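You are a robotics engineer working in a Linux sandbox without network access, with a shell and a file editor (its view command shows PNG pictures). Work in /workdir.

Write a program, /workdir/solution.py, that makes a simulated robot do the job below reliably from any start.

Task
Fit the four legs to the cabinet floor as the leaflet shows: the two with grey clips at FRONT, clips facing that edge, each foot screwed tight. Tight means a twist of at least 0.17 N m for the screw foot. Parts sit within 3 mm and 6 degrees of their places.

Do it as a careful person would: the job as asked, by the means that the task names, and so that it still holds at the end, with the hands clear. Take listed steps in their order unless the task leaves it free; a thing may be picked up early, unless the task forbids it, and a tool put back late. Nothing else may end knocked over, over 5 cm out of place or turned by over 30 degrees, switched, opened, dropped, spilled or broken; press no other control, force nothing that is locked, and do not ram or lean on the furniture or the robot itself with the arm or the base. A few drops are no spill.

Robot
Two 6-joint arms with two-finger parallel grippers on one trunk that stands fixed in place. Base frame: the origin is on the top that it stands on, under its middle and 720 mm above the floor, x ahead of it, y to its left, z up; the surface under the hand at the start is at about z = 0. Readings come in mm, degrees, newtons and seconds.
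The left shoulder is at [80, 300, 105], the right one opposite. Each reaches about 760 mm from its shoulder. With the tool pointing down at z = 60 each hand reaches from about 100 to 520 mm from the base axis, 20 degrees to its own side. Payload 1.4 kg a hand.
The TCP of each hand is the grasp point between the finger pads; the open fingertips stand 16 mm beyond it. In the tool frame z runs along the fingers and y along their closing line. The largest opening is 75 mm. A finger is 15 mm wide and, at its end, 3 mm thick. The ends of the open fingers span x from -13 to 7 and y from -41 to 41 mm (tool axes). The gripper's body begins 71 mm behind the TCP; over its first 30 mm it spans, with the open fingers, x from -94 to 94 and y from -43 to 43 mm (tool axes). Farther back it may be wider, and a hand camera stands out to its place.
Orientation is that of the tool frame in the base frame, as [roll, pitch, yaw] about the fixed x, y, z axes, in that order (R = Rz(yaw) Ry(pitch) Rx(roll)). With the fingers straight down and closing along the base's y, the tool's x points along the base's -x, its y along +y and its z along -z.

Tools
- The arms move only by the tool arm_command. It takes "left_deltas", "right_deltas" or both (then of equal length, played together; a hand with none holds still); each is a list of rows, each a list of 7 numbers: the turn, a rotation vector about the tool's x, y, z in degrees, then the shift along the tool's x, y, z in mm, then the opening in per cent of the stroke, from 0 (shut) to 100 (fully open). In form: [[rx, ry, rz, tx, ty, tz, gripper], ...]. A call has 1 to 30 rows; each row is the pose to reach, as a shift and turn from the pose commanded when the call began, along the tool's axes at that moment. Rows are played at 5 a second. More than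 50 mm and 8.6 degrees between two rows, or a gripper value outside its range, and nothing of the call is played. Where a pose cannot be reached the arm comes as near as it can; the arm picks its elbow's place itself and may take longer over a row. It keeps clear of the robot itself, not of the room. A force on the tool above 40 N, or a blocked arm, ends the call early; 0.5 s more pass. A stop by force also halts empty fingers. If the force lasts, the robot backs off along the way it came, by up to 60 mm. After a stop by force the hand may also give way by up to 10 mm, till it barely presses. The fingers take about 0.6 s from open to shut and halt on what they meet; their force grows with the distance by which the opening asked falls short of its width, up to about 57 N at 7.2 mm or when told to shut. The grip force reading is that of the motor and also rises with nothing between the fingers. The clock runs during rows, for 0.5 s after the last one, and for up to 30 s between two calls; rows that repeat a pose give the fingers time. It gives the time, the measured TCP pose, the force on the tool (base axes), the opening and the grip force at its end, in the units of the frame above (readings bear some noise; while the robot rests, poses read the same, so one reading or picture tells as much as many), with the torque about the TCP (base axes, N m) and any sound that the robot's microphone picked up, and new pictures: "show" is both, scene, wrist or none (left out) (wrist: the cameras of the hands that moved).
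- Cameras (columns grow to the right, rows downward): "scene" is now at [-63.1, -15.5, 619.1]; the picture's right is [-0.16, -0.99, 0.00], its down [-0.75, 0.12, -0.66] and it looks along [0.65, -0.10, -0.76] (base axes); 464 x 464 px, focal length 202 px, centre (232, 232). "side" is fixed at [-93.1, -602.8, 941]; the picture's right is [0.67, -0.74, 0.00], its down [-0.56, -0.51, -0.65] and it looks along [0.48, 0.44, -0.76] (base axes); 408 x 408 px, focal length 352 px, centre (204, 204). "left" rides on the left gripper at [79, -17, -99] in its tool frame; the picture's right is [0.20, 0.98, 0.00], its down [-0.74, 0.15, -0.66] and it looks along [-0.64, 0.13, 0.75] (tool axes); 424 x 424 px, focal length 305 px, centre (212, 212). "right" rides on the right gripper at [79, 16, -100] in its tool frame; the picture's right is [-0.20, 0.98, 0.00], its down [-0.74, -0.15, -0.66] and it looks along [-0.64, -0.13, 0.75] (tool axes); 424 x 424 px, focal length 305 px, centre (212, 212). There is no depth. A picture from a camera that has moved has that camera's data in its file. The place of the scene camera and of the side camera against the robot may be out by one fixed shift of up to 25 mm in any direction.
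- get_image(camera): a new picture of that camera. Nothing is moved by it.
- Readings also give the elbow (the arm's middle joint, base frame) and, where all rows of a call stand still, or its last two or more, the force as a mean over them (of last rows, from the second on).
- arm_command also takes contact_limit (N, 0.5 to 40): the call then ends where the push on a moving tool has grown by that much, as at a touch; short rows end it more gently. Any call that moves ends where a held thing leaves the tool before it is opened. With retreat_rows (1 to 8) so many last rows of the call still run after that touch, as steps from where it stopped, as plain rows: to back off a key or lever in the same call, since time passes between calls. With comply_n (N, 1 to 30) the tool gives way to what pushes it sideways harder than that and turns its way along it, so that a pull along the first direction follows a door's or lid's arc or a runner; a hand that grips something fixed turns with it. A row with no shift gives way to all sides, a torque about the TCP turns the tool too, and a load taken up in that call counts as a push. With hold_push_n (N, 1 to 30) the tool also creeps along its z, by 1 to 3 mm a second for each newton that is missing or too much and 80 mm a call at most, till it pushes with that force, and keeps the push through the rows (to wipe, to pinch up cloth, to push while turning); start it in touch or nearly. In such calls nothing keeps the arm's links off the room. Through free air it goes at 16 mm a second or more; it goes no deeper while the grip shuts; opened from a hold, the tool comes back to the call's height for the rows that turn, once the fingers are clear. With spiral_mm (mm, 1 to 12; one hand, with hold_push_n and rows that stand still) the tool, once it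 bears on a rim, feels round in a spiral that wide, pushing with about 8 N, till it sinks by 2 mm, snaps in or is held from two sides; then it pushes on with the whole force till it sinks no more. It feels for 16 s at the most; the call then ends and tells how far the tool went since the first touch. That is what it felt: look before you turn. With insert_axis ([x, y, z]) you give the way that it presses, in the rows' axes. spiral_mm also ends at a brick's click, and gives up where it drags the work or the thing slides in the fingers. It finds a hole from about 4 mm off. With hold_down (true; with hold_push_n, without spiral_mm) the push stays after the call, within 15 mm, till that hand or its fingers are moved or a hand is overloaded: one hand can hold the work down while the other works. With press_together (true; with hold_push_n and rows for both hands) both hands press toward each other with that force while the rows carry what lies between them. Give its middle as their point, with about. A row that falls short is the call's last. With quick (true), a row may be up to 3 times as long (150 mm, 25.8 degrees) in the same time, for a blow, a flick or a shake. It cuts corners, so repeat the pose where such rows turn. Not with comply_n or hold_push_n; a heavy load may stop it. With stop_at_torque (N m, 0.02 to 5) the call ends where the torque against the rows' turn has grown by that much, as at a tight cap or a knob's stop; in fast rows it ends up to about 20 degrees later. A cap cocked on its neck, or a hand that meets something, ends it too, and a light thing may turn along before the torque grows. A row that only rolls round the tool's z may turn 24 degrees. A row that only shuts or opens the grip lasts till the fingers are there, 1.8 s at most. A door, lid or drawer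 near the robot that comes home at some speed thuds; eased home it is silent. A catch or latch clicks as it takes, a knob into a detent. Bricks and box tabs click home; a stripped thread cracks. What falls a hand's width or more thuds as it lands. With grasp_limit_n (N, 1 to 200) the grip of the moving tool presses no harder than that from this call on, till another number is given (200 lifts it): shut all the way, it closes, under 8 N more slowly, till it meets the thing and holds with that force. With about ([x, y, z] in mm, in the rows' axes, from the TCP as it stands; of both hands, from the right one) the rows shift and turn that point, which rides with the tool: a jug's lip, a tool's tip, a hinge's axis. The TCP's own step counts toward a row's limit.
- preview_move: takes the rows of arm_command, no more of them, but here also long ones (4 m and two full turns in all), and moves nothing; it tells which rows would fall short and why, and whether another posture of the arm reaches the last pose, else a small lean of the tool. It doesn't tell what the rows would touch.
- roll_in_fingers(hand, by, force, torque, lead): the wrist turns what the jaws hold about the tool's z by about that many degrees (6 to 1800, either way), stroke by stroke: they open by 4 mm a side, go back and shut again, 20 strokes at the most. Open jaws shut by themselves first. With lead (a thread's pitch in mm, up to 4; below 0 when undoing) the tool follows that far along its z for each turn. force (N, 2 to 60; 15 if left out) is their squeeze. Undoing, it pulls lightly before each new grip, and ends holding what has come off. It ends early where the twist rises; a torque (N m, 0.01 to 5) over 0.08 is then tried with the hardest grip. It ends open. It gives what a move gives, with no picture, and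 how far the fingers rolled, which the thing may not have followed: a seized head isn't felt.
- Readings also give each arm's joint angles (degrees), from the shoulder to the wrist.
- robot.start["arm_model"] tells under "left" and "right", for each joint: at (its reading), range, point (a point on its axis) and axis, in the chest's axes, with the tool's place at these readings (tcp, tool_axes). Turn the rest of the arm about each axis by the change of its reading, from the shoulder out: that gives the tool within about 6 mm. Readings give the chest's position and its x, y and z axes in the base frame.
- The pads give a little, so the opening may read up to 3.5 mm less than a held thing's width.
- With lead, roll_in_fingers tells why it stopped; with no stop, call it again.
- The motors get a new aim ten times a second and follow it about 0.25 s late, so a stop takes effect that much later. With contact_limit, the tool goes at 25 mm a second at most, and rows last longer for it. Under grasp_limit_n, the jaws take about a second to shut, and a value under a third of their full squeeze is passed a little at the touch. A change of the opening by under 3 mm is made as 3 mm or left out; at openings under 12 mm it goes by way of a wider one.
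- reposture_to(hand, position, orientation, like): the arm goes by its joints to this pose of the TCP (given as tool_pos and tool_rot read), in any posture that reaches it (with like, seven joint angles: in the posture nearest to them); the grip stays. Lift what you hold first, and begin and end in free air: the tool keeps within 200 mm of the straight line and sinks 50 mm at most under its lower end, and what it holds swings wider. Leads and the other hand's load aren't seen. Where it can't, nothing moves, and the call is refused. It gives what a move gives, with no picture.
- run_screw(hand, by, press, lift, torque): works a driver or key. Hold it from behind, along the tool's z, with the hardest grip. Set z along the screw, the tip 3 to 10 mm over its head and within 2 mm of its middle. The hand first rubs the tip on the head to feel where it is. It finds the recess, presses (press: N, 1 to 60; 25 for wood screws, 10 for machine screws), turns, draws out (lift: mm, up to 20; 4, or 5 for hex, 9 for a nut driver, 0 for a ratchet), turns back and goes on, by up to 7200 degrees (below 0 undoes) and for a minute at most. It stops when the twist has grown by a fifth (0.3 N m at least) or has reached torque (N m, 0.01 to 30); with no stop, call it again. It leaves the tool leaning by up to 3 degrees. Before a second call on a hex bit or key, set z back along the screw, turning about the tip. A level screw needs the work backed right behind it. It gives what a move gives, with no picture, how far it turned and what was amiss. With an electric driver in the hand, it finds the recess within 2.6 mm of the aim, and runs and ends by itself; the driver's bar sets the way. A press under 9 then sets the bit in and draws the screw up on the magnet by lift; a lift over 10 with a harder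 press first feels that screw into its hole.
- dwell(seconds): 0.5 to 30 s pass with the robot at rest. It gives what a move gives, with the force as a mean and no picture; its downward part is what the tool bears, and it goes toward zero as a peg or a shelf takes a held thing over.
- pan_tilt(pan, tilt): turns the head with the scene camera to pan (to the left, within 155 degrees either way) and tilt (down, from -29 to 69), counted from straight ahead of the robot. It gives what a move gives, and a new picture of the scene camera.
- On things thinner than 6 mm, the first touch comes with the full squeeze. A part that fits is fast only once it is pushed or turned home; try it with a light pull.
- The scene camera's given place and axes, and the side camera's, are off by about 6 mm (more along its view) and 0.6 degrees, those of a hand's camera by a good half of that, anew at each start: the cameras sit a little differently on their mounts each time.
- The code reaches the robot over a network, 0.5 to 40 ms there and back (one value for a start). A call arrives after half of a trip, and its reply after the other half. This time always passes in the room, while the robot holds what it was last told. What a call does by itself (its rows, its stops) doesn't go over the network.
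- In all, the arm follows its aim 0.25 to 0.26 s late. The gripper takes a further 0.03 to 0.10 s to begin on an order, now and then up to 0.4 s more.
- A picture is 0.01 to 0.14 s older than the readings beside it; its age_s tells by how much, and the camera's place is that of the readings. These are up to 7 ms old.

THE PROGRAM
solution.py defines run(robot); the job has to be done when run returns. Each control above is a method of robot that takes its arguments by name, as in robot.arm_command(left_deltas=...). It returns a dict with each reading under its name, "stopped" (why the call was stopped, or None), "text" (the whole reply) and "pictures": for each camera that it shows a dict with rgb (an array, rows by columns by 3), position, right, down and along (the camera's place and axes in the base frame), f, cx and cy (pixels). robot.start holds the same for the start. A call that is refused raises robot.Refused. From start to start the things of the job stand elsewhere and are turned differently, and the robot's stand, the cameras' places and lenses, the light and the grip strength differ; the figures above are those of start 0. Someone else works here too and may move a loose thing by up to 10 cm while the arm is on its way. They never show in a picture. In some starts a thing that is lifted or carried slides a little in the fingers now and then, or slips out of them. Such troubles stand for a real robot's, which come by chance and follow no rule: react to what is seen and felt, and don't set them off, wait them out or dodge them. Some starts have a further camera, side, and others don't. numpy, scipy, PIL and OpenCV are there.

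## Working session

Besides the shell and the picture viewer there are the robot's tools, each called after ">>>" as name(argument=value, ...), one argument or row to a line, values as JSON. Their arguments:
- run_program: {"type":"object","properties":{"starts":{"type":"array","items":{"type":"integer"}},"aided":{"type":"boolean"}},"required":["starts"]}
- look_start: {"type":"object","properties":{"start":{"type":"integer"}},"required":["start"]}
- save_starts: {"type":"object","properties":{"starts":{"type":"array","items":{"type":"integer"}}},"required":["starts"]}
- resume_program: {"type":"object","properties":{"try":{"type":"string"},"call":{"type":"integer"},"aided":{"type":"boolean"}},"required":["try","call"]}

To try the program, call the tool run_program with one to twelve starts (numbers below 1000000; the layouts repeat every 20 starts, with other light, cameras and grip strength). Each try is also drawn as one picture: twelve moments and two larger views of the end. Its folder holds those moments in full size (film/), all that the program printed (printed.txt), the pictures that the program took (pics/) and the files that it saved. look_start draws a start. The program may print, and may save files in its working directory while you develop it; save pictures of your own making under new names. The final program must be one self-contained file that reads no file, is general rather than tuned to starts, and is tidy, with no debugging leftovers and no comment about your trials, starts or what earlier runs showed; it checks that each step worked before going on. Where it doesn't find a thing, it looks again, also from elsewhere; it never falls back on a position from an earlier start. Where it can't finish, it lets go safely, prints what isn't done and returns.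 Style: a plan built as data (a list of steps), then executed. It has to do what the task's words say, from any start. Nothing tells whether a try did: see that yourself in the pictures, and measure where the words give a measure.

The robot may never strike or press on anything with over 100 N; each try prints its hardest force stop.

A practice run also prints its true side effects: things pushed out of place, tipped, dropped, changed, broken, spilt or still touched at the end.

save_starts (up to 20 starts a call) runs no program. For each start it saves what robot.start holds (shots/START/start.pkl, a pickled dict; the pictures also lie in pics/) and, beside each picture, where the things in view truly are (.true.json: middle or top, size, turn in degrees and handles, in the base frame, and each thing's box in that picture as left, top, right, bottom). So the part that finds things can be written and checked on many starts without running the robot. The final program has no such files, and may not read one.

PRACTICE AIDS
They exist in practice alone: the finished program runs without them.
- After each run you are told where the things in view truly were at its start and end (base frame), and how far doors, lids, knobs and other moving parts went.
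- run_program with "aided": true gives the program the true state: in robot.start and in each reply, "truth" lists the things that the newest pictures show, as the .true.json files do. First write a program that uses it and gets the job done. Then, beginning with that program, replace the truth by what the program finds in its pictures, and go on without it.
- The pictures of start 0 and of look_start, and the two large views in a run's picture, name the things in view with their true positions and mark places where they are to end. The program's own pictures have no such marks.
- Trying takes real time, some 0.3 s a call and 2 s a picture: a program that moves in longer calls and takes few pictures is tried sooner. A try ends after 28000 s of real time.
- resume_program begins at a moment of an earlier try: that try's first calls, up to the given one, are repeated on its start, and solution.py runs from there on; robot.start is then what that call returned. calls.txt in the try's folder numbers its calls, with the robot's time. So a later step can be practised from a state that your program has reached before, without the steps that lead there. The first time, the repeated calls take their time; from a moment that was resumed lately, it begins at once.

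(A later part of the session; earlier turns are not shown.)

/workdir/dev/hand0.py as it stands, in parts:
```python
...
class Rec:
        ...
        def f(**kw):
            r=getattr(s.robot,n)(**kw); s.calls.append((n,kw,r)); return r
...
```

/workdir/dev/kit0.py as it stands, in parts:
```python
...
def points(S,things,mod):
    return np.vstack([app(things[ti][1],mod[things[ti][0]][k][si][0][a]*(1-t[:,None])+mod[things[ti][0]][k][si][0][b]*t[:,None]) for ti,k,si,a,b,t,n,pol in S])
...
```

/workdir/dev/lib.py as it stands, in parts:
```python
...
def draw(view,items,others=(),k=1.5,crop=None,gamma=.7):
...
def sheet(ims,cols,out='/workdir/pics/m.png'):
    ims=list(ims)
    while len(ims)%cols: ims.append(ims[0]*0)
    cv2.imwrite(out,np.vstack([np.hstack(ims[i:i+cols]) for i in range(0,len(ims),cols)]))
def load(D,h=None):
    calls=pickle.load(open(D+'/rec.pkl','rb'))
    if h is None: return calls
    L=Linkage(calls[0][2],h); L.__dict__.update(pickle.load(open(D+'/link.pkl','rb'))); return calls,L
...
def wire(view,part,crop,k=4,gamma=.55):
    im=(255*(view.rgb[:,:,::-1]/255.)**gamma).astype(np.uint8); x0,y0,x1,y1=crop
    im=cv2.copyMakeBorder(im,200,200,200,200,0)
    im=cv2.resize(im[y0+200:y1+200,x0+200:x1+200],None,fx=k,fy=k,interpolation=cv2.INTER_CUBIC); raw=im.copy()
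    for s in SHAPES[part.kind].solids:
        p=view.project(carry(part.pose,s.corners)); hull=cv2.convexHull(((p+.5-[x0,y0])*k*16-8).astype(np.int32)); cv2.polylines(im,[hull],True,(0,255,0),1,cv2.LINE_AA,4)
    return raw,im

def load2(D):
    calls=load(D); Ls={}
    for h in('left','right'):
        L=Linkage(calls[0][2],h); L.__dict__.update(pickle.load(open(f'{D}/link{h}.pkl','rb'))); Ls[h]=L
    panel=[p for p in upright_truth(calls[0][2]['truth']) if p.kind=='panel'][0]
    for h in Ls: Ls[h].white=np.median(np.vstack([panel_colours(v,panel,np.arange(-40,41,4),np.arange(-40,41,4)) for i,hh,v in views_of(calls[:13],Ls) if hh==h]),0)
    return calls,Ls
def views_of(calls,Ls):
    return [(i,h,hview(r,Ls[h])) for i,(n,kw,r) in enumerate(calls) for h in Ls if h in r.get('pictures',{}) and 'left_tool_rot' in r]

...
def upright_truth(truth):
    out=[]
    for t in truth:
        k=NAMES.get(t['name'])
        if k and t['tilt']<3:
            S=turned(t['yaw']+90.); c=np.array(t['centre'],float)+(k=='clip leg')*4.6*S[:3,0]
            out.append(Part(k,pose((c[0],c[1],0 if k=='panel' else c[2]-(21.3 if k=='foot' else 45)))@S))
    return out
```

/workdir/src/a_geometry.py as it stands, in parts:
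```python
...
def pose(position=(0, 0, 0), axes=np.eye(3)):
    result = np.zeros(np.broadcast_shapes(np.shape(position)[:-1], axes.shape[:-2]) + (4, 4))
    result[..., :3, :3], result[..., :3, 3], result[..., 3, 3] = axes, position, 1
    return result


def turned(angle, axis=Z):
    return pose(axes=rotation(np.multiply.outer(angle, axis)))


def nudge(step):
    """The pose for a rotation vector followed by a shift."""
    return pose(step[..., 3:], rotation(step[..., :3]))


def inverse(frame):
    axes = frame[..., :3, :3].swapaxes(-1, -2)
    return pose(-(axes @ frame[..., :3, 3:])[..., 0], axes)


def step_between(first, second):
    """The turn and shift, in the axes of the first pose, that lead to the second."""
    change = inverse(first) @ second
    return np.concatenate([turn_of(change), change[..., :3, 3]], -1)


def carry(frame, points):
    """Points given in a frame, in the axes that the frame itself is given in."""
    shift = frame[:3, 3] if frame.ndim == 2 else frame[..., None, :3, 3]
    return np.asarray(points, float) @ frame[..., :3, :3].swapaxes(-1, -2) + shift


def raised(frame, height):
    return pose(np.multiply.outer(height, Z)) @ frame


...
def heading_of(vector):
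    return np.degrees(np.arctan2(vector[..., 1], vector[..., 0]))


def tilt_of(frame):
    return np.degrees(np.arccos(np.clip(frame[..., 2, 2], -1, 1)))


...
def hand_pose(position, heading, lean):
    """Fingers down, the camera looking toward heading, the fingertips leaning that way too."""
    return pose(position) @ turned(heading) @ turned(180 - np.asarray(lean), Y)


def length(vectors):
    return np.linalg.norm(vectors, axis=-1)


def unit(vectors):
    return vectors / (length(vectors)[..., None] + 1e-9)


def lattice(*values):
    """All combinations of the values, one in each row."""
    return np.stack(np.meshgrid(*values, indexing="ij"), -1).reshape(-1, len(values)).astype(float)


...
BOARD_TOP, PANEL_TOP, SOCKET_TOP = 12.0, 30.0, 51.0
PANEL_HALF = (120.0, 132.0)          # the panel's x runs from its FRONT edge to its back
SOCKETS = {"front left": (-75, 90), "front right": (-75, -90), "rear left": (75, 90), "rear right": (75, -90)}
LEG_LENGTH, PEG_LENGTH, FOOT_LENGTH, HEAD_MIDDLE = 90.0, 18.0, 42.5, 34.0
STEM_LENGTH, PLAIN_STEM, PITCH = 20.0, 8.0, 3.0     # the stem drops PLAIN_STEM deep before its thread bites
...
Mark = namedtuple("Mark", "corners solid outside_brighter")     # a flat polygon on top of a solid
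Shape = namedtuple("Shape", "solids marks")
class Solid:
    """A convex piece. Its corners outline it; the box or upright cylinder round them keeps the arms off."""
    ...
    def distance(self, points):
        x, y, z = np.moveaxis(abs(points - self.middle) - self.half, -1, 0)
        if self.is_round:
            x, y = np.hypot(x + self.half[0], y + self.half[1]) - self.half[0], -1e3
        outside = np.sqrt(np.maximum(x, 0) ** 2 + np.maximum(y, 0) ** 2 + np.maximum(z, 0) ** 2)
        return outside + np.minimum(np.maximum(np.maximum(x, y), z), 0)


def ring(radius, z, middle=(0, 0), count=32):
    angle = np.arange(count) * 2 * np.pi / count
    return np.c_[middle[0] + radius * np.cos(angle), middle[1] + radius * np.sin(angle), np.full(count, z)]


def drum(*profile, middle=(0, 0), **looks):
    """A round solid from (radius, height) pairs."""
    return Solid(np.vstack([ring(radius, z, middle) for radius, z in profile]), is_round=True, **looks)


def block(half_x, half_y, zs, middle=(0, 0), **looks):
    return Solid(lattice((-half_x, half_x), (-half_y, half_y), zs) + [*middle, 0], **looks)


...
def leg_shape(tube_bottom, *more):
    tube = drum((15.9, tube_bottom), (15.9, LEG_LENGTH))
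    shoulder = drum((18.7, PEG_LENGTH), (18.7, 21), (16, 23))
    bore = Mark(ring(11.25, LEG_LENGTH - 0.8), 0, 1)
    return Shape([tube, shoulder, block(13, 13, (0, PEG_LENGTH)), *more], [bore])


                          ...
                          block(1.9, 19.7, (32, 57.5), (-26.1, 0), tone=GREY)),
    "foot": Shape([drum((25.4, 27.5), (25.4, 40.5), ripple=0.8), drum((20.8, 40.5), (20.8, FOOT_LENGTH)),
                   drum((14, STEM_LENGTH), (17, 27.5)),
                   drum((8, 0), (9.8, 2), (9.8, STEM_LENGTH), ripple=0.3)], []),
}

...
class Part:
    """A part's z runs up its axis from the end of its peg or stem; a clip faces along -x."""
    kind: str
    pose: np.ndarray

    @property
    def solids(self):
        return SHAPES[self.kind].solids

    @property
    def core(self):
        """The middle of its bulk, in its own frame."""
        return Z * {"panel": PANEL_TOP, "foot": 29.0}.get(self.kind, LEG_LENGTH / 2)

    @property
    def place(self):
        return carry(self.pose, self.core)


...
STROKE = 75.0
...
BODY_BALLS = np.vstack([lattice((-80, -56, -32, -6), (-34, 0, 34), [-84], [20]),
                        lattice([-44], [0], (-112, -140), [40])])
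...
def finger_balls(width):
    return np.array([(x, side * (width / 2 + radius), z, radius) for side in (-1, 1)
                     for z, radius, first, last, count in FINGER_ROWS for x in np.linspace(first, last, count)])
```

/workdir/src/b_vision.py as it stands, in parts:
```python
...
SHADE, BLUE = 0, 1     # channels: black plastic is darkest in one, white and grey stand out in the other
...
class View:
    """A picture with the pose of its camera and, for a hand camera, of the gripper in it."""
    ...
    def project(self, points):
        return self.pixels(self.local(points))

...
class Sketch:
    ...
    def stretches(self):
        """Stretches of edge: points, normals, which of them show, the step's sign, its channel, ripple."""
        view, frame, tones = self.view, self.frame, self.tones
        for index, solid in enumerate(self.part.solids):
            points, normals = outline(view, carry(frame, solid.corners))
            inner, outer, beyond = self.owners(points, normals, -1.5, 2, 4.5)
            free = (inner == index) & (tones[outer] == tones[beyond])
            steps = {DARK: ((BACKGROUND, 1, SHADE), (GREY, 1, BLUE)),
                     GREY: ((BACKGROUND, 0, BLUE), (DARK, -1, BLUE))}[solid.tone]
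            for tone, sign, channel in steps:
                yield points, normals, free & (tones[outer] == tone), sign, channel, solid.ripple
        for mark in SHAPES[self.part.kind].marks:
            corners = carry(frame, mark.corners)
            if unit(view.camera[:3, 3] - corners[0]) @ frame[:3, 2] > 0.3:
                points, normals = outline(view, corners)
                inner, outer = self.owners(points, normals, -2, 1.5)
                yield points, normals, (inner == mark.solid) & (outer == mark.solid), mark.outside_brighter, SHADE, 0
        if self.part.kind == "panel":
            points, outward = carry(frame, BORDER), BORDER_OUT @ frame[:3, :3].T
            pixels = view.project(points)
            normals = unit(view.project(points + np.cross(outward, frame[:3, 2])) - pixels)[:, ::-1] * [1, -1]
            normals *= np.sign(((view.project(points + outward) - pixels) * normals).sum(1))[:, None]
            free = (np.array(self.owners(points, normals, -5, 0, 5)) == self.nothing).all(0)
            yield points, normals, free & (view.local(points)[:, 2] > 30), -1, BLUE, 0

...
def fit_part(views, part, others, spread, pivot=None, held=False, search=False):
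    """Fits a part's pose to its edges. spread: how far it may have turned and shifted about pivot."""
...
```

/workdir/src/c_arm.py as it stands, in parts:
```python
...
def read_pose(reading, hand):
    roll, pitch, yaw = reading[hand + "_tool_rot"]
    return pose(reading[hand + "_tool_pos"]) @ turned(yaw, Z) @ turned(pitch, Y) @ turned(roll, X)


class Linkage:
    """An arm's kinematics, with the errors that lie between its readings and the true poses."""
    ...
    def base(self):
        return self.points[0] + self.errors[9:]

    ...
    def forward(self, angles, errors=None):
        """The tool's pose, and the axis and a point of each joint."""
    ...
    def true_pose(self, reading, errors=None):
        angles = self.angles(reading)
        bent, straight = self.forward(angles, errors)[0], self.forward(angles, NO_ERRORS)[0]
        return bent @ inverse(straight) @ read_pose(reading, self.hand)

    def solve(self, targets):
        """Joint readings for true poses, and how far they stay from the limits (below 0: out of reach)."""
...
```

```bash
cd /workdir/dev && cat > t7.py <<'EOF'
from lib import *
rng=np.random.default_rng(0); res={}; ims=[]
for D in sorted(glob.glob('/workdir/runs/01[01]_*')):
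    calls,Ls=load2(D)
    for i,h,v in views_of(calls,Ls):
        if i<13: continue
        r=calls[i][2]; parts=upright_truth(r['truth']); w=r[h+'_width']
        c=[p for p in parts if p.kind!='panel']
        if not c: continue
        p=min(c,key=lambda p:length(p.place-v.tool[:3,3]))
        if length(p.place-v.tool[:3,3])>100: continue
        held=25<w<60
        mode='held' if held else 'hover'
        if held:
            if p.pose[2,3]<40 or (p.kind=='foot' and p.pose[2,3]<120): mode='in'
            pivot=p.pose@pose((0,0,34 if p.kind=='foot' else 73)); spread=[1,3,3,2,1,2]
            pivot=pose(pivot[:3,3])@turned(heading_of(v.tool[:3,1])-90)
        else: pivot=pose(p.place); spread=[.3,.3,3,3,3,.5]
        q=Part(p.kind,pivot@nudge(rng.normal(size=6)*spread*.7)@inverse(pivot)@p.pose)
        t=time.time(); f=fit_part([v],q,[o for o in parts if o is not p],spread,pivot,held); t=time.time()-t
        e=step_between(pivot,f.pose@inverse(p.pose)@pivot); tip=f.pose[:3,3]-p.pose[:3,3]
        res.setdefault((p.kind,mode),[]).append(np.r_[e,pivot[:3,:3].T@tip,f.support,f.count,t])
        if D.endswith('start3') and mode!='in' and h=='right': ims.append(draw(v,[(p,p.pose,held)],parts,k=1.3,crop=(60,60,364,364)))
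for k,a in sorted(res.items()):
    a=np.array(a); print(k,len(a),'\n mean',a.mean(0),'\n sd  ',a.std(0),'\n min support',a[:,9].min())
sheet(ims,3)
EOF
python3 t7.py
```

```text
('clip leg', 'held') 36 
 mean [ -0.13   0.28   0.11   0.31  -0.17   0.18  -0.04  -0.33   0.21   0.78 173.44   0.07] 
 sd   [ 0.51  1.53  0.53  1.36  0.65  1.29  0.98  0.57  1.29  0.07 12.61  0.01] 
 min support 0.6396516095410597
('clip leg', 'hover') 19 
 mean [ -0.04  -0.38   0.35   0.56   0.05   0.06   0.86   0.02   0.06   0.83 171.21   0.06] 
 sd   [0.2  0.17 0.54 0.48 0.55 0.4  0.47 0.47 0.4  0.07 5.78 0.01] 
 min support 0.6914623070132825
('clip leg', 'in') 18 
 mean [ -0.14   0.66   0.04   0.52  -0.15  -0.59  -0.32  -0.33  -0.57   0.82 162.17   0.06] 
 sd   [0.3  1.27 0.64 1.33 0.96 1.04 0.65 0.98 1.05 0.07 5.94 0.01] 
 min support 0.6411764705882353
('foot', 'held') 69 
 mean [-0.22  0.07  0.33 -1.08 -0.12  1.52 -1.12 -0.25  1.55  0.83 60.2   0.05] 
 sd   [ 0.59  1.97  2.59  1.59  0.77  1.31  2.09  0.85  1.31  0.14 14.64  0.01] 
 min support 0.26040157089885485
('foot', 'hover') 36 
 mean [-0.04  0.03 -0.59  1.46 -0.61  0.29  1.44 -0.63  0.29  0.8  93.42  0.05] 
 sd   [0.25 0.19 2.18 1.5  0.79 0.41 1.52 0.8  0.41 0.09 2.97 0.01] 
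 min support 0.3908417207974914
('foot', 'in') 34 
 mean [ 0.04 -0.47  0.14  0.36 -0.13  0.7   0.63 -0.11  0.71  0.84 35.18  0.05] 
 sd   [0.54 1.16 2.12 1.2  0.49 0.92 1.71 0.55 0.91 0.19 9.02 0.01] 
 min support 0.15384615384615385
('plain leg', 'held') 35 
 mean [ -0.22   0.25   0.22   0.94  -0.37   0.59   0.63  -0.66   0.61   0.81 110.09   0.05] 
 sd   [ 0.46  1.08  1.99  1.46  0.72  1.23  0.86  0.86  1.24  0.07 13.96  0.01] 
 min support 0.6923728705755348
('plain leg', 'hover') 18 
 mean [ -0.08  -0.15   0.7    0.43  -0.16   0.75   0.55  -0.22   0.75   0.81 148.11   0.06] 
 sd   [0.26 0.22 3.13 0.74 0.82 0.54 0.77 0.8  0.54 0.17 3.65 0.01] 
 min support 0.1656093428992804
('plain leg', 'in') 17 
 mean [-0.17  1.3   0.18  1.04 -0.27 -0.11 -0.63 -0.49 -0.07  0.83 76.12  0.05] 
 sd   [0.5  1.34 1.69 0.99 0.59 1.04 1.16 0.95 1.06 0.1  3.01 0.01] 
 min support 0.537188393213016
```

View /workdir/pics/m.png

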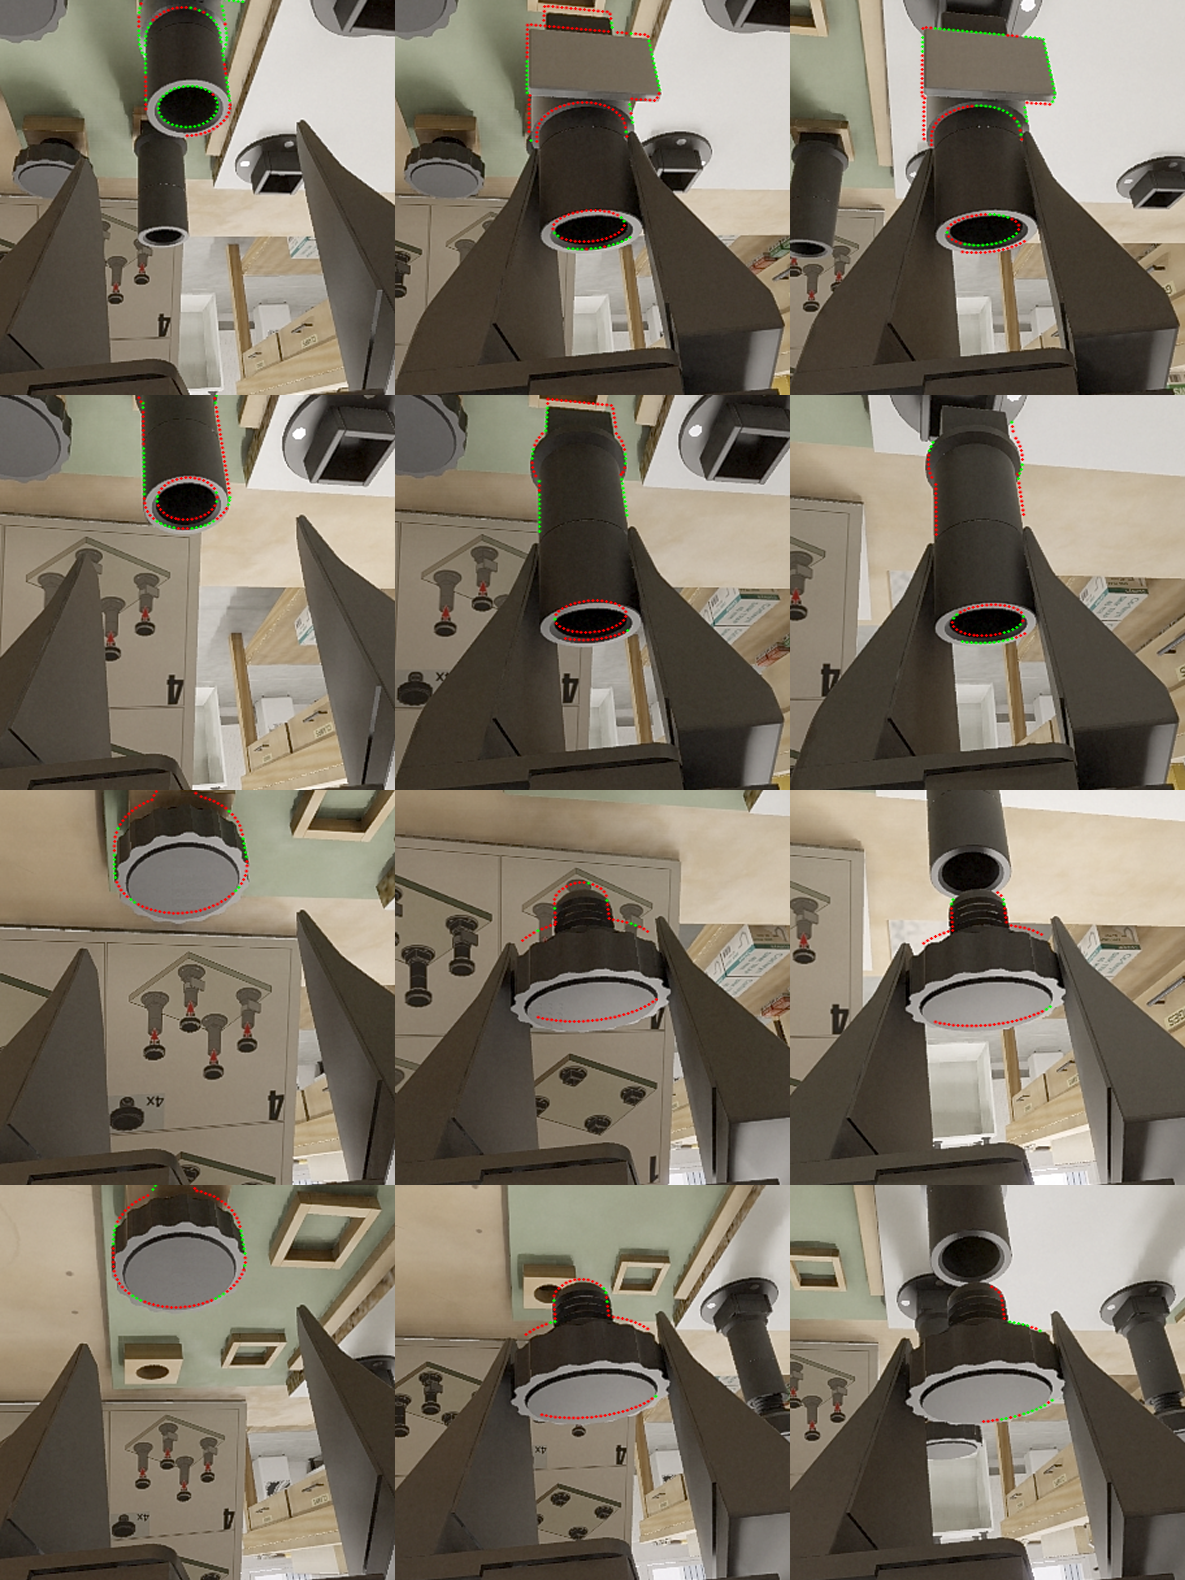

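```bash
cd /workdir/dev && cat > t8.py <<'EOF'
from lib import *
ims=[]
for D,idx in(('011_start3',(85,90,104)),('011_start6',(85,90,104))):
    calls,Ls=load2('/workdir/runs/'+D)
    for i,h,v in views_of(calls,Ls):
        if i not in idx: continue
        r=calls[i][2]; parts=upright_truth(r['truth']); c=[p for p in parts if p.kind=='foot']
        p=min(c,key=lambda p:length(p.place-v.tool[:3,3])); x,y=v.project(p.place).astype(int)
        ims.append(wire(v,p,(x-70,y-70,x+70,y+70),k=3,gamma=.6)[1]); print([t for t in r['truth'] if t['name']=='screw foot' and length(np.array(t['centre'])-p.place)<20], p.pose[:3,3], r['pictures'][h].get('age_s'))
sheet(ims,3)
EOF
python3 t8.py
```

```text
[{'name': 'screw foot', 'centre': [400.0, -330.0, 33.0], 'size': [52.0, 52.0, 42.0], 'yaw': -90.0, 'tilt': 0, 'foot_top_z': [12.0, 55.0]}] [ 400.  -330.    11.7] 0.025
[{'name': 'screw foot', 'centre': [399.0, -164.0, 159.0], 'size': [52.0, 52.0, 42.0], 'yaw': -89.0, 'tilt': 0, 'foot_top_z': [137.0, 180.0]}] [ 399.  -164.   137.7] 0.034
[{'name': 'screw foot', 'centre': [248.0, 13.0, 158.0], 'size': [52.0, 52.0, 42.0], 'yaw': -90.0, 'tilt': 0, 'foot_top_z': [137.0, 179.0]}] [248.   13.  136.7] 0.051
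[{'name': 'screw foot', 'centre': [400.0, -330.0, 33.0], 'size': [52.0, 52.0, 42.0], 'yaw': -90.0, 'tilt': 0, 'foot_top_z': [12.0, 55.0]}] [ 400.  -330.    11.7] 0.042
[{'name': 'screw foot', 'centre': [400.0, -164.0, 156.0], 'size': [52.0, 52.0, 42.0], 'yaw': -89.0, 'tilt': 1, 'foot_top_z': [135.0, 178.0]}] [ 400.  -164.   134.7] 0.02
[{'name': 'screw foot', 'centre': [249.0, 15.0, 158.0], 'size': [52.0, 52.0, 42.0], 'yaw': -91.0, 'tilt': 0, 'foot_top_z': [136.0, 179.0]}] [249.   15.  136.7] 0.043
```

View /workdir/pics/m.png

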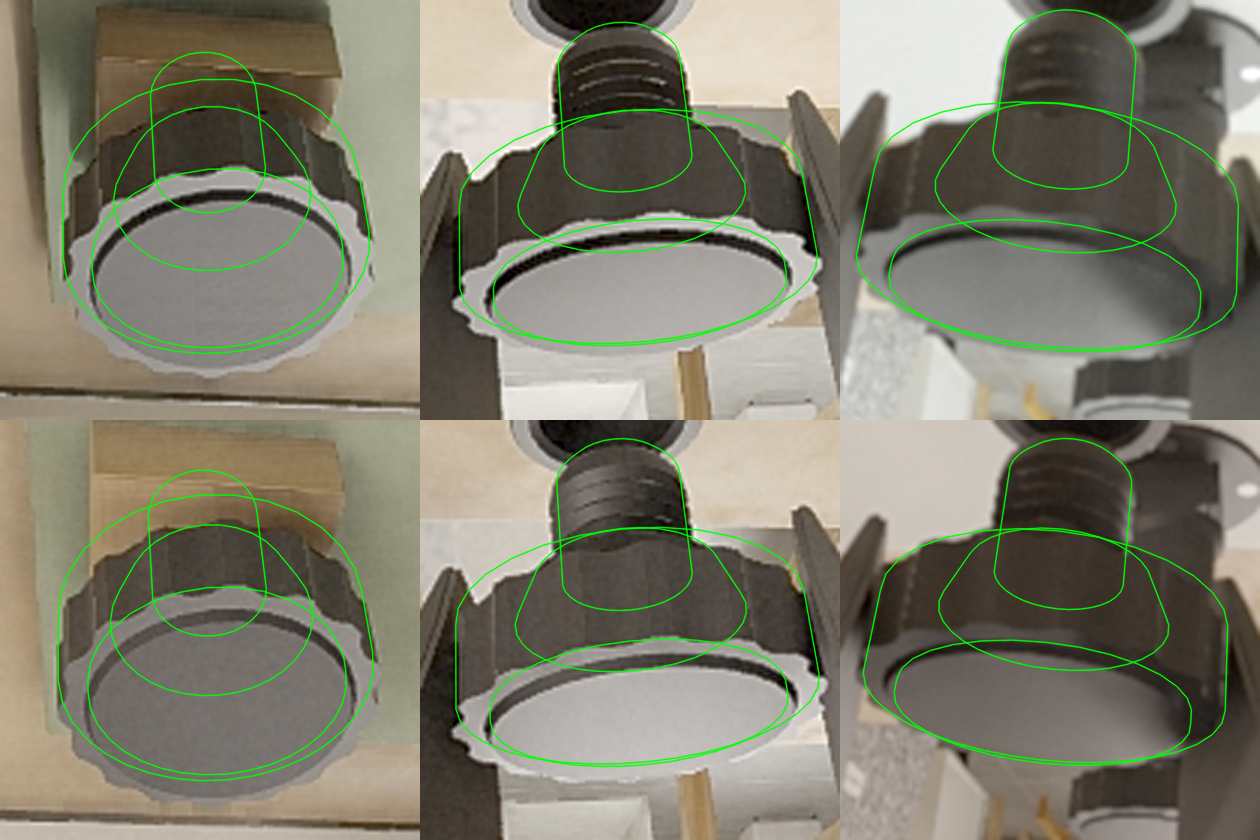

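```bash
cd /workdir && python3 - <<'EOF'
import re
s=open('src/a_geometry.py').read()
s=s.replace('''    bore = Mark(ring(11.25, LEG_LENGTH - 0.8), 0, 1)
    return Shape([tube, shoulder, block(13, 13, (0, PEG_LENGTH)), *more], [bore])
''','''    bore, rim = Mark(ring(11.25, LEG_LENGTH - 0.8), 0, 1), Mark(ring(15.9, LEG_LENGTH), 0, -1)
    return Shape([tube, shoulder, block(13, 13, (0, PEG_LENGTH)), *more], [bore, rim])


def foot_shape():
    head = drum((25.4, 30), (25.4, 41.2), ripple=0.8)
    pad = drum((21.5, 41.2), (21.5, FOOT_LENGTH))
    neck = drum((14, STEM_LENGTH + 2), (17, 30))
    stem = drum((8.5, 0), (10, 2), (10, STEM_LENGTH + 2), ripple=0.3)
    return Shape([head, pad, neck, stem], [Mark(ring(25.4, 41.2), 0, -1), Mark(ring(21.5, FOOT_LENGTH), 1, -1)])
''')
s=s.replace('''    "foot": Shape([drum((25.4, 27.5), (25.4, 40.5), ripple=0.8), drum((20.8, 40.5), (20.8, FOOT_LENGTH)),
                   drum((14, STEM_LENGTH), (17, 27.5)),
                   drum((8, 0), (9.8, 2), (9.8, STEM_LENGTH), ripple=0.3)], []),
''','''    "foot": foot_shape(),
''')
s=s.replace("90.0, 18.0, 42.5, 34.0","90.0, 18.0, 42.7, 35.5")
open('src/a_geometry.py','w').write(s)
s=open('src/b_vision.py').read()
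s=s.replace('''                yield points, normals, (inner == mark.solid) & (outer == mark.solid), mark.outside_brighter, SHADE, 0
''','''                shown = (inner == mark.solid) & (outer == mark.solid)
                yield points, normals, shown, mark.outside_brighter, SHADE, self.part.solids[mark.solid].ripple
''')
open('src/b_vision.py','w').write(s)
EOF
cd dev && sed -i 's/21.3 if k/21.2 if k/' lib.py && python3 t7.py && cat > t9.py <<'EOF'
from lib import *
calls,Ls=load2('/workdir/runs/012_start0'); ims=[]
for i,h,v in views_of(calls,Ls):
    if i>=36:
        t=[t for t in calls[i][2]['truth'] if t['name']=='screw foot' and t['tilt']>5]; print(i,t)
        if t:
            x,y=v.project(np.array(t[0]['centre'])).astype(int); 
            ims.append(wire(v,Part('foot',pose((0,0,-5000))),(x-70,y-70,x+70,y+70),k=3,gamma=.5)[0])
sheet(ims,3)
EOF
python3 t9.py
```

```text
('clip leg', 'held') 36 
 mean [ -0.14   0.59   0.1    0.48  -0.17   0.1   -0.26  -0.35   0.13   0.77 197.61   0.07] 
 sd   [ 0.43  1.33  0.56  1.38  0.64  1.24  0.69  0.55  1.24  0.08 13.39  0.02] 
 min support 0.6029071699839965
('clip leg', 'hover') 19 
 mean [ -0.01  -0.09   0.48   0.59   0.04   0.04   0.66   0.03   0.04   0.83 193.53   0.07] 
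 sd   [0.25 0.15 0.63 0.48 0.56 0.42 0.46 0.5  0.42 0.06 5.88 0.02] 
 min support 0.6800520219385424
('clip leg', 'in') 18 
 mean [ -0.17   0.59   0.05   0.47  -0.14  -0.54  -0.28  -0.36  -0.53   0.81 187.06   0.07] 
 sd   [0.28 1.06 0.65 1.25 0.95 1.02 0.53 1.01 1.03 0.07 7.21 0.02] 
 min support 0.6836734693877551
('foot', 'held') 69 
 mean [-0.34 -0.2   0.31 -0.92 -0.02  0.87 -0.8  -0.22  0.88  0.75 99.33  0.06] 
 sd   [ 0.51  0.94  2.63  1.42  0.75  1.25  1.36  0.75  1.25  0.12 17.3   0.01] 
 min support 0.41212882200876877
('foot', 'hover') 36 
 mean [ -0.04   0.1   -0.47   0.42  -0.52   0.36   0.37  -0.54   0.36   0.83 130.28   0.06] 
 sd   [0.25 0.19 2.15 1.41 0.62 0.39 1.41 0.62 0.39 0.1  4.01 0.01] 
 min support 0.3734833301642002
('foot', 'in') 34 
 mean [-0.11 -0.01  0.11 -0.45  0.05  0.4  -0.44 -0.01  0.41  0.71 70.38  0.05] 
 sd   [ 0.54  1.19  2.17  1.3   0.6   0.74  1.52  0.67  0.74  0.19 17.55  0.01] 
 min support 0.21519525551501617
('plain leg', 'held') 35 
 mean [ -0.23   0.34   0.21   1.15  -0.37   0.5    0.72  -0.67   0.52   0.78 134.6    0.05] 
 sd   [ 0.41  0.94  2.07  1.35  0.71  1.2   0.79  0.86  1.21  0.04 13.92  0.01] 
 min support 0.6671246084902022
('plain leg', 'hover') 18 
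 mean [ -0.05   0.06   0.88   0.64  -0.16   0.62   0.6   -0.2    0.62   0.81 170.11   0.06] 
 sd   [0.29 0.18 2.96 0.75 0.81 0.55 0.78 0.79 0.55 0.16 4.23 0.01] 
 min support 0.173919490739411
('plain leg', 'in') 17 
 mean [ -0.15   0.6    0.26   0.82  -0.29   0.22   0.05  -0.5    0.27   0.76 101.41   0.05] 
 sd   [0.5  1.95 1.77 1.04 0.61 1.32 1.74 0.96 1.36 0.14 4.33 0.01] 
 min support 0.40551238083371927
37 [{'name': 'screw foot', 'centre': [125.0, -119.0, 34.0], 'size': [52.0, 52.0, 42.0], 'yaw': -117.0, 'tilt': 56, 'foot_top_z': [0.0, 68.0]}]
39 [{'name': 'screw foot', 'centre': [92.0, -93.0, 19.0], 'size': [52.0, 52.0, 42.0], 'yaw': -116.0, 'tilt': 60, 'foot_top_z': [-22.0, 61.0]}]
40 [{'name': 'screw foot', 'centre': [92.0, -93.0, 19.0], 'size': [52.0, 52.0, 42.0], 'yaw': -116.0, 'tilt': 60, 'foot_top_z': [-22.0, 61.0]}]
41 [{'name': 'screw foot', 'centre': [92.0, -93.0, 19.0], 'size': [52.0, 52.0, 42.0], 'yaw': -116.0, 'tilt': 60, 'foot_top_z': [-22.0, 61.0]}]
42 [{'name': 'screw foot', 'centre': [92.0, -93.0, 19.0], 'size': [52.0, 52.0, 42.0], 'yaw': -116.0, 'tilt': 60, 'foot_top_z': [-22.0, 61.0]}]
```

View /workdir/pics/m.png

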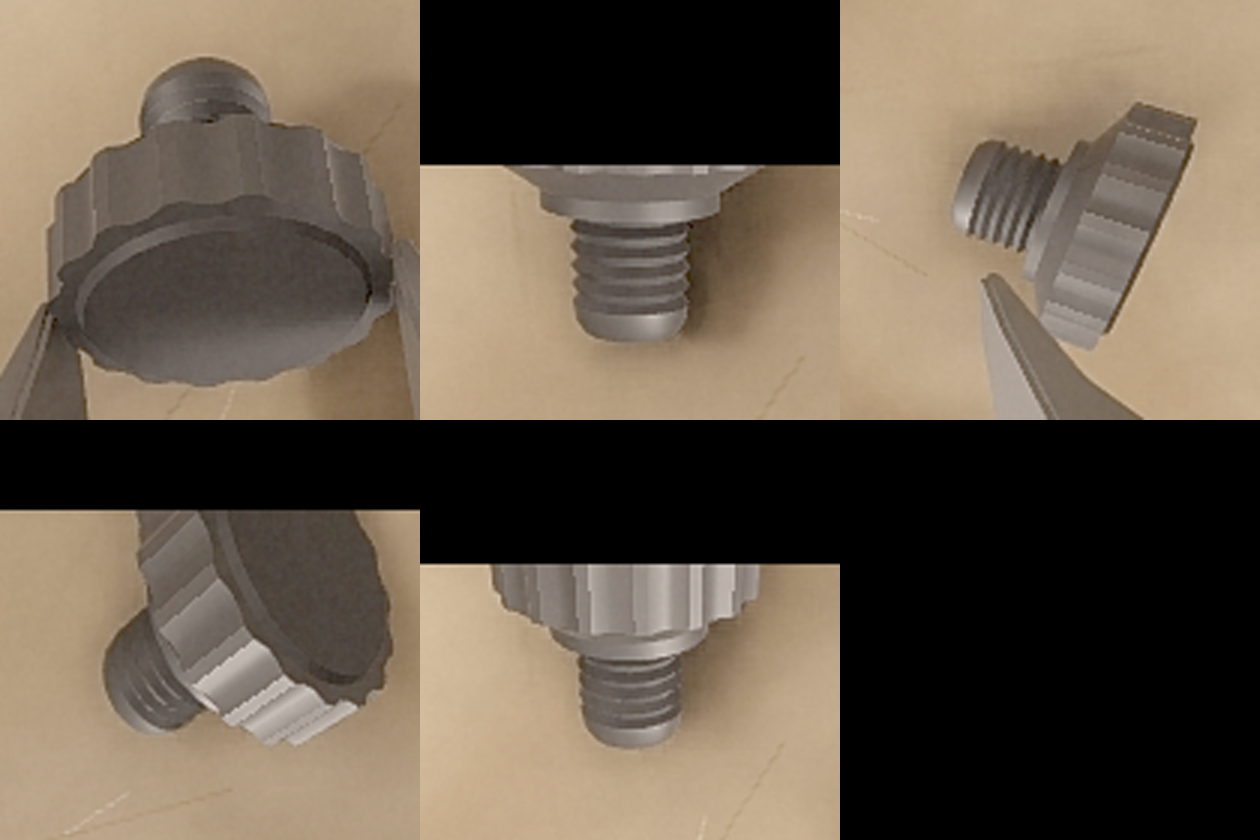

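```bash
cd /workdir && python3 - <<'EOF'
s=open('src/a_geometry.py').read()
s=s.replace('''    neck = drum((14, STEM_LENGTH + 2), (17, 30))
    stem = drum((8.5, 0), (10, 2), (10, STEM_LENGTH + 2), ripple=0.3)
    return Shape([head, pad, neck, stem], [Mark(ring(25.4, 41.2), 0, -1), Mark(ring(21.5, FOOT_LENGTH), 1, -1)])
''','''    cone, collar = drum((16, 23.5), (24, 30)), drum((15, STEM_LENGTH), (15, 23.5))
    stem = drum((8.5, 0), (10, 2), (10, STEM_LENGTH), ripple=0.3)
    rims = [Mark(ring(25.4, 41.2), 0, -1), Mark(ring(21.5, FOOT_LENGTH), 1, -1)]
    return Shape([head, pad, cone, collar, stem], rims)
''')
s=s.replace('''    @property
    def core(self):''','''    @property
    def corners(self):
        return np.vstack([solid.corners for solid in self.solids])

    @property
    def core(self):''')
open('src/a_geometry.py','w').write(s)
s=open('src/b_vision.py').read()
s=s.replace('''            if unit(view.camera[:3, 3] - corners[0]) @ frame[:3, 2] > 0.3:
''','''            lit = mark.outside_brighter > 0 or tilt_of(frame) < 30
            if lit and unit(view.camera[:3, 3] - corners[0]) @ frame[:3, 2] > 0.3:
''')
open('src/b_vision.py','w').write(s)
EOF
cat > src/d_motion.py <<'EOF'


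# ---------------------------------------------------------------------------- the work area

AMPLE = 20.0          # more clearance than this counts for no more
SAFE_HEIGHT = 125.0   # above any part that may stand or lie where it isn't known to


class Mishap(Exception):
    """A step went wrong in a way that another attempt may mend."""


class Bench:
    """What is known of the work area: the panel on its board, the parts, and what the arms must keep off."""

    def __init__(self):
        self.panel = None
        self.board = np.eye(4)       # under the panel, its x away from the robot
        self.holders = []            # places on the board
        self.parts = []              # legs and feet whose places are known
        self.seated = {}             # those in their places, by (kind, socket)
        self.astray = True           # whether some part's place is not known

    @property
    def known(self):
        return [self.panel, *self.parts]

    def seat(self, kind, socket):
        """Where a part comes to rest when it is put in; a foot then has yet to be screwed down."""
        height = SOCKET_TOP - PEG_LENGTH + (LEG_LENGTH - PLAIN_STEM) * (kind == "foot")
        return self.panel.pose @ pose((*SOCKETS[socket], height))

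    def move_panel(self, frame):
        """Seated parts go with the panel, and the board does too where the move is more than their play."""
        change = frame @ inverse(self.panel.pose)
        far = length(frame[:3, 3] - self.panel.pose[:3, 3]) > 15
        for part in self.known if far else [self.panel, *self.seated.values()]:
            part.pose = change @ part.pose
        if far:
            self.board = change @ self.board

    def floors(self):
        """The flat tops that things can lie on, as (pose, solid)."""
        ys = [0] + [y for _, y in self.holders]
        low, high = min(ys) - 30, max(ys) + 30
        return [(np.eye(4), block(2000, 2000, (-200, 0))),
                (self.board, block(PANEL_HALF[0] + 13, (high - low) / 2, (-200, BOARD_TOP), (0, (high + low) / 2))),
                (self.board, block(PANEL_HALF[0] + 13, PANEL_HALF[1] + 13, (-200, 24))),
                (self.panel.pose, block(*PANEL_HALF, (-200, PANEL_TOP)))]

    def ground(self, points):
        """The height of the floor under these points."""
        below = points * [1, 1, 0] - Z
        return np.max([(solid.distance(carry(inverse(frame), below)) < 0) * solid.corners[:, 2].max()
                       for frame, solid in self.floors()], axis=0)

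    def things(self):
        holders = [(self.board, block(20, 20, (0, 26), place)) for place in self.holders]
        return holders + [(part.pose, solid) for part in self.known for solid in part.solids]

    def obstacles(self):
        """Floors and things, and a leaning wall behind the board for the leaflet and whatever else is there."""
        depth = max([180] + [carry(inverse(self.board), part.place)[0] + 45 for part in self.parts])
        wall = self.board @ pose((depth, 0, 0)) @ turned(19, Y), block(500, 2000, (-500, 1000), (500, 0))
        unknown = [(np.eye(4), block(2000, 2000, (-200, SAFE_HEIGHT)))] * self.astray
        return self.floors() + self.things() + [wall] + unknown


def clearance(centres, radii, obstacles, ample=AMPLE):
    """The least gap between each set of balls and the obstacles."""
    flat, radii = centres.reshape(-1, 3), np.broadcast_to(radii, centres.shape[:-1]).ravel()
    gaps, bottoms = np.full(len(flat), ample), flat[:, 2] - radii - ample
    for frame, solid in obstacles:
        near = np.flatnonzero(bottoms < carry(frame, solid.corners)[:, 2].max())
        gaps[near] = np.minimum(gaps[near], solid.distance(carry(inverse(frame), flat[near])) - radii[near])
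    return gaps.reshape(centres.shape[:-1]).min(-1)


# ---------------------------------------------------------------------------- moving

ROWS_PER_CALL, ROW_TURN, TRAVEL_PACE = 20, 6.0, 25.0
Load = namedtuple("Load", "part hold width")     # hold: the part's pose in the tool frame


class Arm:
    """One arm with its gripper and camera. All poses that it takes and gives are true ones."""

    def __init__(self, robot, hand, bench):
        self.robot, self.hand, self.bench = robot, hand, bench
        self.link = Linkage(robot.start, hand)
        self.reading, self.aim = robot.start, read_pose(robot.start, hand)
        self.opening, self.load, self.white, self.other = STROKE, None, None, None

    @property
    def pose(self):
        return self.link.true_pose(self.reading)

    @property
    def angles(self):
        return self.link.angles(self.reading)

    @property
    def width(self):
        return self.reading[self.hand + "_width"]

    @property
    def twist(self):
        """The torque that resists a clockwise turn."""
        return self.reading[self.hand + "_moment"][2]

    def radial(self, point):
        return heading_of(point - self.link.base)

    # -- planning

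    def balls(self, angles, width, load=None):
        """Centres and radii of balls that fill the hand, its load, the wrist and the forearm."""
        tool, _, joints = self.link.forward(angles)
        hand = [finger_balls(width), BODY_BALLS, [(*self.link.mount[:3, 3], 24)]]
        if load:
            corners = carry(load.hold, load.part.corners[::3])
            hand.append(np.c_[corners, np.ones(len(corners))])
        hand = np.vstack(hand)
        forearm = [joints[..., 3:4, :] * (1 - t) + joints[..., 2:3, :] * t for t in (0.2, 0.4, 0.6)]
        centres = np.concatenate([carry(tool, hand[:, :3]), joints[..., 3:, :], *forearm], -2)
        return centres, np.r_[hand[:, 3], 48, 48, 42, 45, 45, 45]

    def obstacles(self):
        """Those of the bench, and the robot's trunk, shoulders and other arm."""
        feet = [pose(arm.link.base * [1, 1, 0]) for arm in (self, self.other)]
        centres, radii = self.other.balls(self.other.angles, STROKE)
        robot = [((feet[0] + feet[1]) / 2, block(100, 230, (0, 700), (-100, 0))),
                 (np.eye(4), Solid(np.vstack([centres - radii[:, None], centres + radii[:, None]])))]
        for foot in feet:
            robot += [(foot, drum((58, 0), (58, 160), middle=(-10, 0))), (foot, block(50, 100, (0, 12), (-20, 0)))]
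        return self.bench.obstacles() + robot

    def ease(self, targets, width, load=None):
        """For each pose the lesser of its clearance and its distance from the joints' limits."""
        ease = np.full(targets.shape[:-2], -99.0)
        downward = targets[..., 2, 2] < -0.5
        if downward.any():
            angles, room = self.link.solve(targets[downward])
            reached = room > 3
            if reached.any():
                gaps = clearance(*self.balls(angles[reached], width, load), self.obstacles())
                room[reached] = np.minimum(room[reached], gaps + 3)
            ease[downward] = room - 3
        return ease

    def stepped(self, waypoints, pace, turn):
        """Joint angles along straight lines between the waypoints, so many mm and degrees apart at most."""
        fine = np.vstack([np.linspace(a, b, 40) for a, b in zip(waypoints, waypoints[1:])])
        tools = self.link.forward(fine)[0]
        steps = step_between(tools[:-1], tools[1:])
        way = np.r_[0, np.cumsum(np.maximum(length(steps[:, :3]) / turn, length(steps[:, 3:]) / pace) + 1e-6)]
        marks = np.linspace(0, way[-1], int(way[-1]) + 2)[1:]
        return np.stack([np.interp(marks, way, column) for column in fine.T], -1)

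    def route(self, goal):
        """Waypoints to the goal's joint angles: up as far as it takes to pass well clear, over and down."""
        ends = np.array([self.angles, goal])
        lifted = self.link.solve(raised(self.link.forward(ends)[0][:, None], np.array([0, 30, 60, 100, 150])))[0]
        lifted = np.clip(lifted, self.link.low + 4, self.link.high - 4)
        obstacles, options = self.obstacles(), []
        least = min(3, clearance(*self.balls(ends, self.width, self.load), obstacles).min() - 2)
        for up, down in product(*lifted):
            waypoints = [ends[0], up, down, goal]
            gaps = clearance(*self.balls(self.stepped(waypoints, 8, 3), self.width, self.load), obstacles)
            if gaps.min() >= least:
                options.append((np.sum((AMPLE - gaps) ** 2) / 30 + len(gaps), waypoints))
        if not options:
            raise Mishap(f"the {self.hand} arm has no clear way")
        return min(options, key=lambda option: option[0])[1]

    # -- acting

    def send(self, aims, show="none", **options):
        """Plays poses as the robot reads them. Returns why it stopped early, if it did."""
        rows = [[*map(float, step), self.opening / STROKE * 100] for step in step_between(self.aim, aims)]
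        self.reading = self.robot.arm_command(**{self.hand + "_deltas": rows}, show=show, **options)
        stopped = self.reading["stopped"]
        self.aim = read_pose(self.reading, self.hand) if stopped else aims[-1]
        if self.load:
            part = self.load.part
            part.pose = self.pose @ self.load.hold
            if self.width < self.load.width - 8 or "left the tool" in (stopped or ""):
                self.load, self.bench.astray = None, True
                raise Mishap(f"the {part.kind} slipped out of the {self.hand} hand")
        return stopped

    def follow(self, angles, in_touch=False, rest=1, show="none", **options):
        """Goes through joint angles, a row for each. In free air the arm's present sag is carried along."""
        if not in_touch:
            self.aim = read_pose(self.reading, self.hand)
        aims = self.link.forward(np.vstack([angles] + [angles[-1:]] * rest), NO_ERRORS)[0]
        *first, last = np.array_split(aims, -(-len(aims) // ROWS_PER_CALL))
        for chunk in first:
            stopped = self.send(chunk, **options)
            if stopped:
                return stopped
        return self.send(last, show, **options)

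    def reach(self, targets):
        angles, room = self.link.solve(targets)
        if room.min() < 0:
            raise Mishap(f"the {self.hand} arm cannot reach so far")
        return angles

    def glide(self, target, pace=15.0, **options):
        """Goes straight to a pose. Returns why it stopped early, if it did."""
        start = self.pose
        step = step_between(start, target)
        count = int(max(length(step[:3]) / ROW_TURN, length(step[3:]) / pace)) + 1
        return self.follow(self.reach(start @ nudge(np.linspace(0, step, count + 1)[1:])), **options)

    def settle(self, target, **options):
        """Takes out what the soft joints have left of the way to a pose."""
        if length(step_between(self.pose, target)) > 0.8:
            self.glide(target, **options)

    def travel(self, target, show="none"):
        stopped = self.follow(self.stepped(self.route(self.reach(target)), TRAVEL_PACE, ROW_TURN), show=show)
        if stopped or length(step_between(self.pose, target)) > 15:
            raise Mishap(f"the {self.hand} arm stopped short: {stopped}")

    def grip(self, opening):
        self.opening = min(opening, STROKE)
        self.send(self.aim[None])

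    def let_go(self, opening=STROKE):
        """Stops pressing, then opens."""
        self.glide(self.pose, in_touch=True, rest=0)
        self.load = None
        self.grip(opening)

    def park(self):
        side = np.sign(self.link.base[1])
        home = hand_pose((*(self.link.base[:2] + [205, 20 * side]), 240), 5 * side, 30)
        if length(step_between(self.pose, home)) > 15:
            self.travel(home)

    # -- looking

    def view(self, reading=None):
        if reading is None:
            if self.hand not in self.reading["pictures"]:
                self.reading = {**self.reading, "pictures": self.robot.get_image(camera=self.hand)["pictures"]}
            reading = self.reading
        tool = self.link.true_pose(reading)
        return View(reading["pictures"][self.hand], tool @ self.link.mount, tool,
                    reading[self.hand + "_width"], self.white)

    def look_at(self, point, swing, lean, distance):
        """A view of a point from as near as can be to the given side, lean of the hand and distance."""
        changes = lattice(np.arange(-6, 7), np.arange(-4, 7), np.arange(-1, 7))
        swings, leans, distances = (changes * [15, 6, 25] + [swing, lean, distance]).T
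        tools = hand_pose((0, 0, 0), self.radial(point) + swings, leans)
        cameras = tools @ self.link.mount
        sights = cameras[:, :3, :3] @ unit(np.array([0, -0.25, 1]))
        tools[:, :3, 3] = point - sights * distances[:, None] - cameras[:, :3, 3]
        rays = point - sights[:, None] * np.arange(55, 200, 12)[:, None]
        hidden = 1 - np.maximum(clearance(rays, 0, self.bench.things()), 0) / AMPLE
        cost = length(changes) + 4 * hidden
        cost[self.ease(tools, self.width, self.load) < 6] = np.inf
        if cost.min() == np.inf:
            raise Mishap(f"the {self.hand} arm has no place to look from")
        self.travel(tools[cost.argmin()], show="wrist")
        return self.view()
EOF
python3 - <<'EOF'
import pickle
c=pickle.load(open('/workdir/runs/011_start5/rec.pkl','rb'))
print(set(r.get('stopped') for n,k,r in c)); print(c[6][2].get('pictures'), c[6][2].keys())
c=pickle.load(open('/workdir/runs/007_start0/rec.pkl','rb'))
print(set(r.get('stopped') for n,k,r in c))
EOF
grep -E "stroke|creep" /workdir/runs/007_start0/log.txt | cut -c1-230 | sed -n '9,24p'
```

```text
{None, 'stopped in row 4 (right hand): the held thing left the tool; the commanded pose is now the measured one'}
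{} dict_keys(['stopped', 'text', 'clock', 'left_tool_pos', 'left_tool_rot', 'left_ft_force', 'left_moment', 'left_width', 'left_gripper_force', 'left_joint angles', 'left_elbow', 'right_tool_pos', 'right_tool_rot', 'right_ft_force', 'right_moment', 'right_width', 'right_gripper_force', 'right_joint angles', 'right_elbow', "left joints allow a turn about the tool's z of", 'chest position', 'chest axes', 'head pan, tilt', 'truth', 'pictures'])
{None, 'stopped in row 12 (right hand): the torque grew by the amount asked; the commanded pose is now the measured one'}
37 stroke 8 t 200.7 at [ 247.71 -163.47  138.58] err [ 0.47  0.4  -0.01] [-0.2   0.56 -0.24] F [-0.9, -0.7, -0.3] [0.04, 0.0, 0.02] w 50.2 56.7  
41 stroke 9 t 211.3 at [ 247.3  -163.03  138.07] err [0.   0.29 0.41] [-0.62  1.    0.25] F [-1.4, 0.0, 0.8] [0.04, 0.08, 0.05] w 50.4 57.6  
45 stroke 10 t 222.0 at [ 247.32 -163.04  136.92] err [ 0.26 -0.05  0.27] [-0.6   0.99  0.1 ] F [-0.2, 0.1, -0.1] [0.0, -0.05, 0.03] w 50.6 56.5  
49 stroke 11 t 231.2 at [ 246.26 -166.25  135.56] err [ 0.2  -0.12 42.59] [-1.66 -2.22 -0.26] F [0.8, 0.4, -0.1] [-0.02, 0.06, -0.23] w 50.4 56.9 stopped in row 12 (right hand): the torque grew by the amount asked; the commanded p
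54 creep 4 t 237.9 at [ 249.95 -166.65  135.99] err [ 0.09 -0.21  0.86] [-0.09  0.65  0.16] F [0.8, 0.7, 0.3] [-0.01, 0.07, 0.12] w 50.4 56.8  
55 creep 8 t 239.0 at [ 249.25 -166.34  135.62] err [ 0.01 -0.39  1.86] [-0.63  0.95 -0.21] F [1.0, 0.1, 0.8] [-0.03, 0.11, 0.26] w 50.4 57.1  
56 creep 12 t 240.1 at [ 249.02 -166.35  135.65] err [-0.06 -0.45  2.21] [-0.7   0.93 -0.17] F [1.1, -0.3, -0.3] [-0.02, 0.04, 0.32] w 50.4 56.7  
57 creep 16 t 241.3 at [ 248.97 -166.68  135.6 ] err [-0.01 -0.52  2.06] [-0.59  0.57 -0.22] F [1.6, 0.4, 1.0] [-0.02, 0.12, 0.33] w 50.4 56.5  
58 creep 20 t 242.4 at [ 248.75 -166.47  135.75] err [-0.17 -0.56  4.41] [-0.66  0.75 -0.08] F [1.0, -0.6, -0.5] [-0.01, 0.13, 0.77] w 50.4 57.2  
59 creep 24 t 243.5 at [ 248.39 -166.14  135.66] err [-0.15 -1.01  6.7 ] [-0.86  1.03 -0.17] F [0.7, -0.9, 2.0] [-0.03, 0.25, 1.24] w 50.2 56.2  
60 creep 28 t 244.7 at [ 248.54 -165.72  135.85] err [-0.28 -1.23  8.57] [-0.56  1.4   0.03] F [1.2, -1.1, -0.6] [-0.06, 0.24, 1.56] w 49.9 55.4  
61 creep 32 t 245.8 at [ 248.77 -164.47  135.62] err [-0.36 -1.83  9.47] [-0.19  2.57 -0.2 ] F [1.7, -1.7, 1.2] [-0.03, 0.28, 1.76] w 49.9 54.4  
62 creep 36 t 246.9 at [ 249.02 -163.74  135.73] err [-0.55 -2.22 11.35] [ 0.2   3.23 -0.1 ] F [2.8, -1.1, -0.9] [0.03, 0.37, 2.07] w 49.9 54.7  
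63 creep 40 t 248.1 at [ 249.37 -163.02  135.58] err [-0.3  -2.76 13.18] [ 0.68  3.86 -0.25] F [2.1, 0.1, -0.2] [0.1, 0.3, 2.37] w 50.2 56.0  
64 creep 44 t 249.2 at [ 250.48 -161.22  135.77] err [ 0.   -2.49 12.25] [ 1.93  5.56 -0.06] F [2.6, -1.2, 0.9] [-0.01, 0.14, 1.99] w 50.4 57.0  
65 creep 48 t 250.3 at [ 252.76 -159.82  136.11] err [ 0.28 -2.42  9.43] [4.33 6.85 0.28] F [2.0, 1.5, 0.1] [0.04, 0.03, 1.55] w 49.9 53.9  
```

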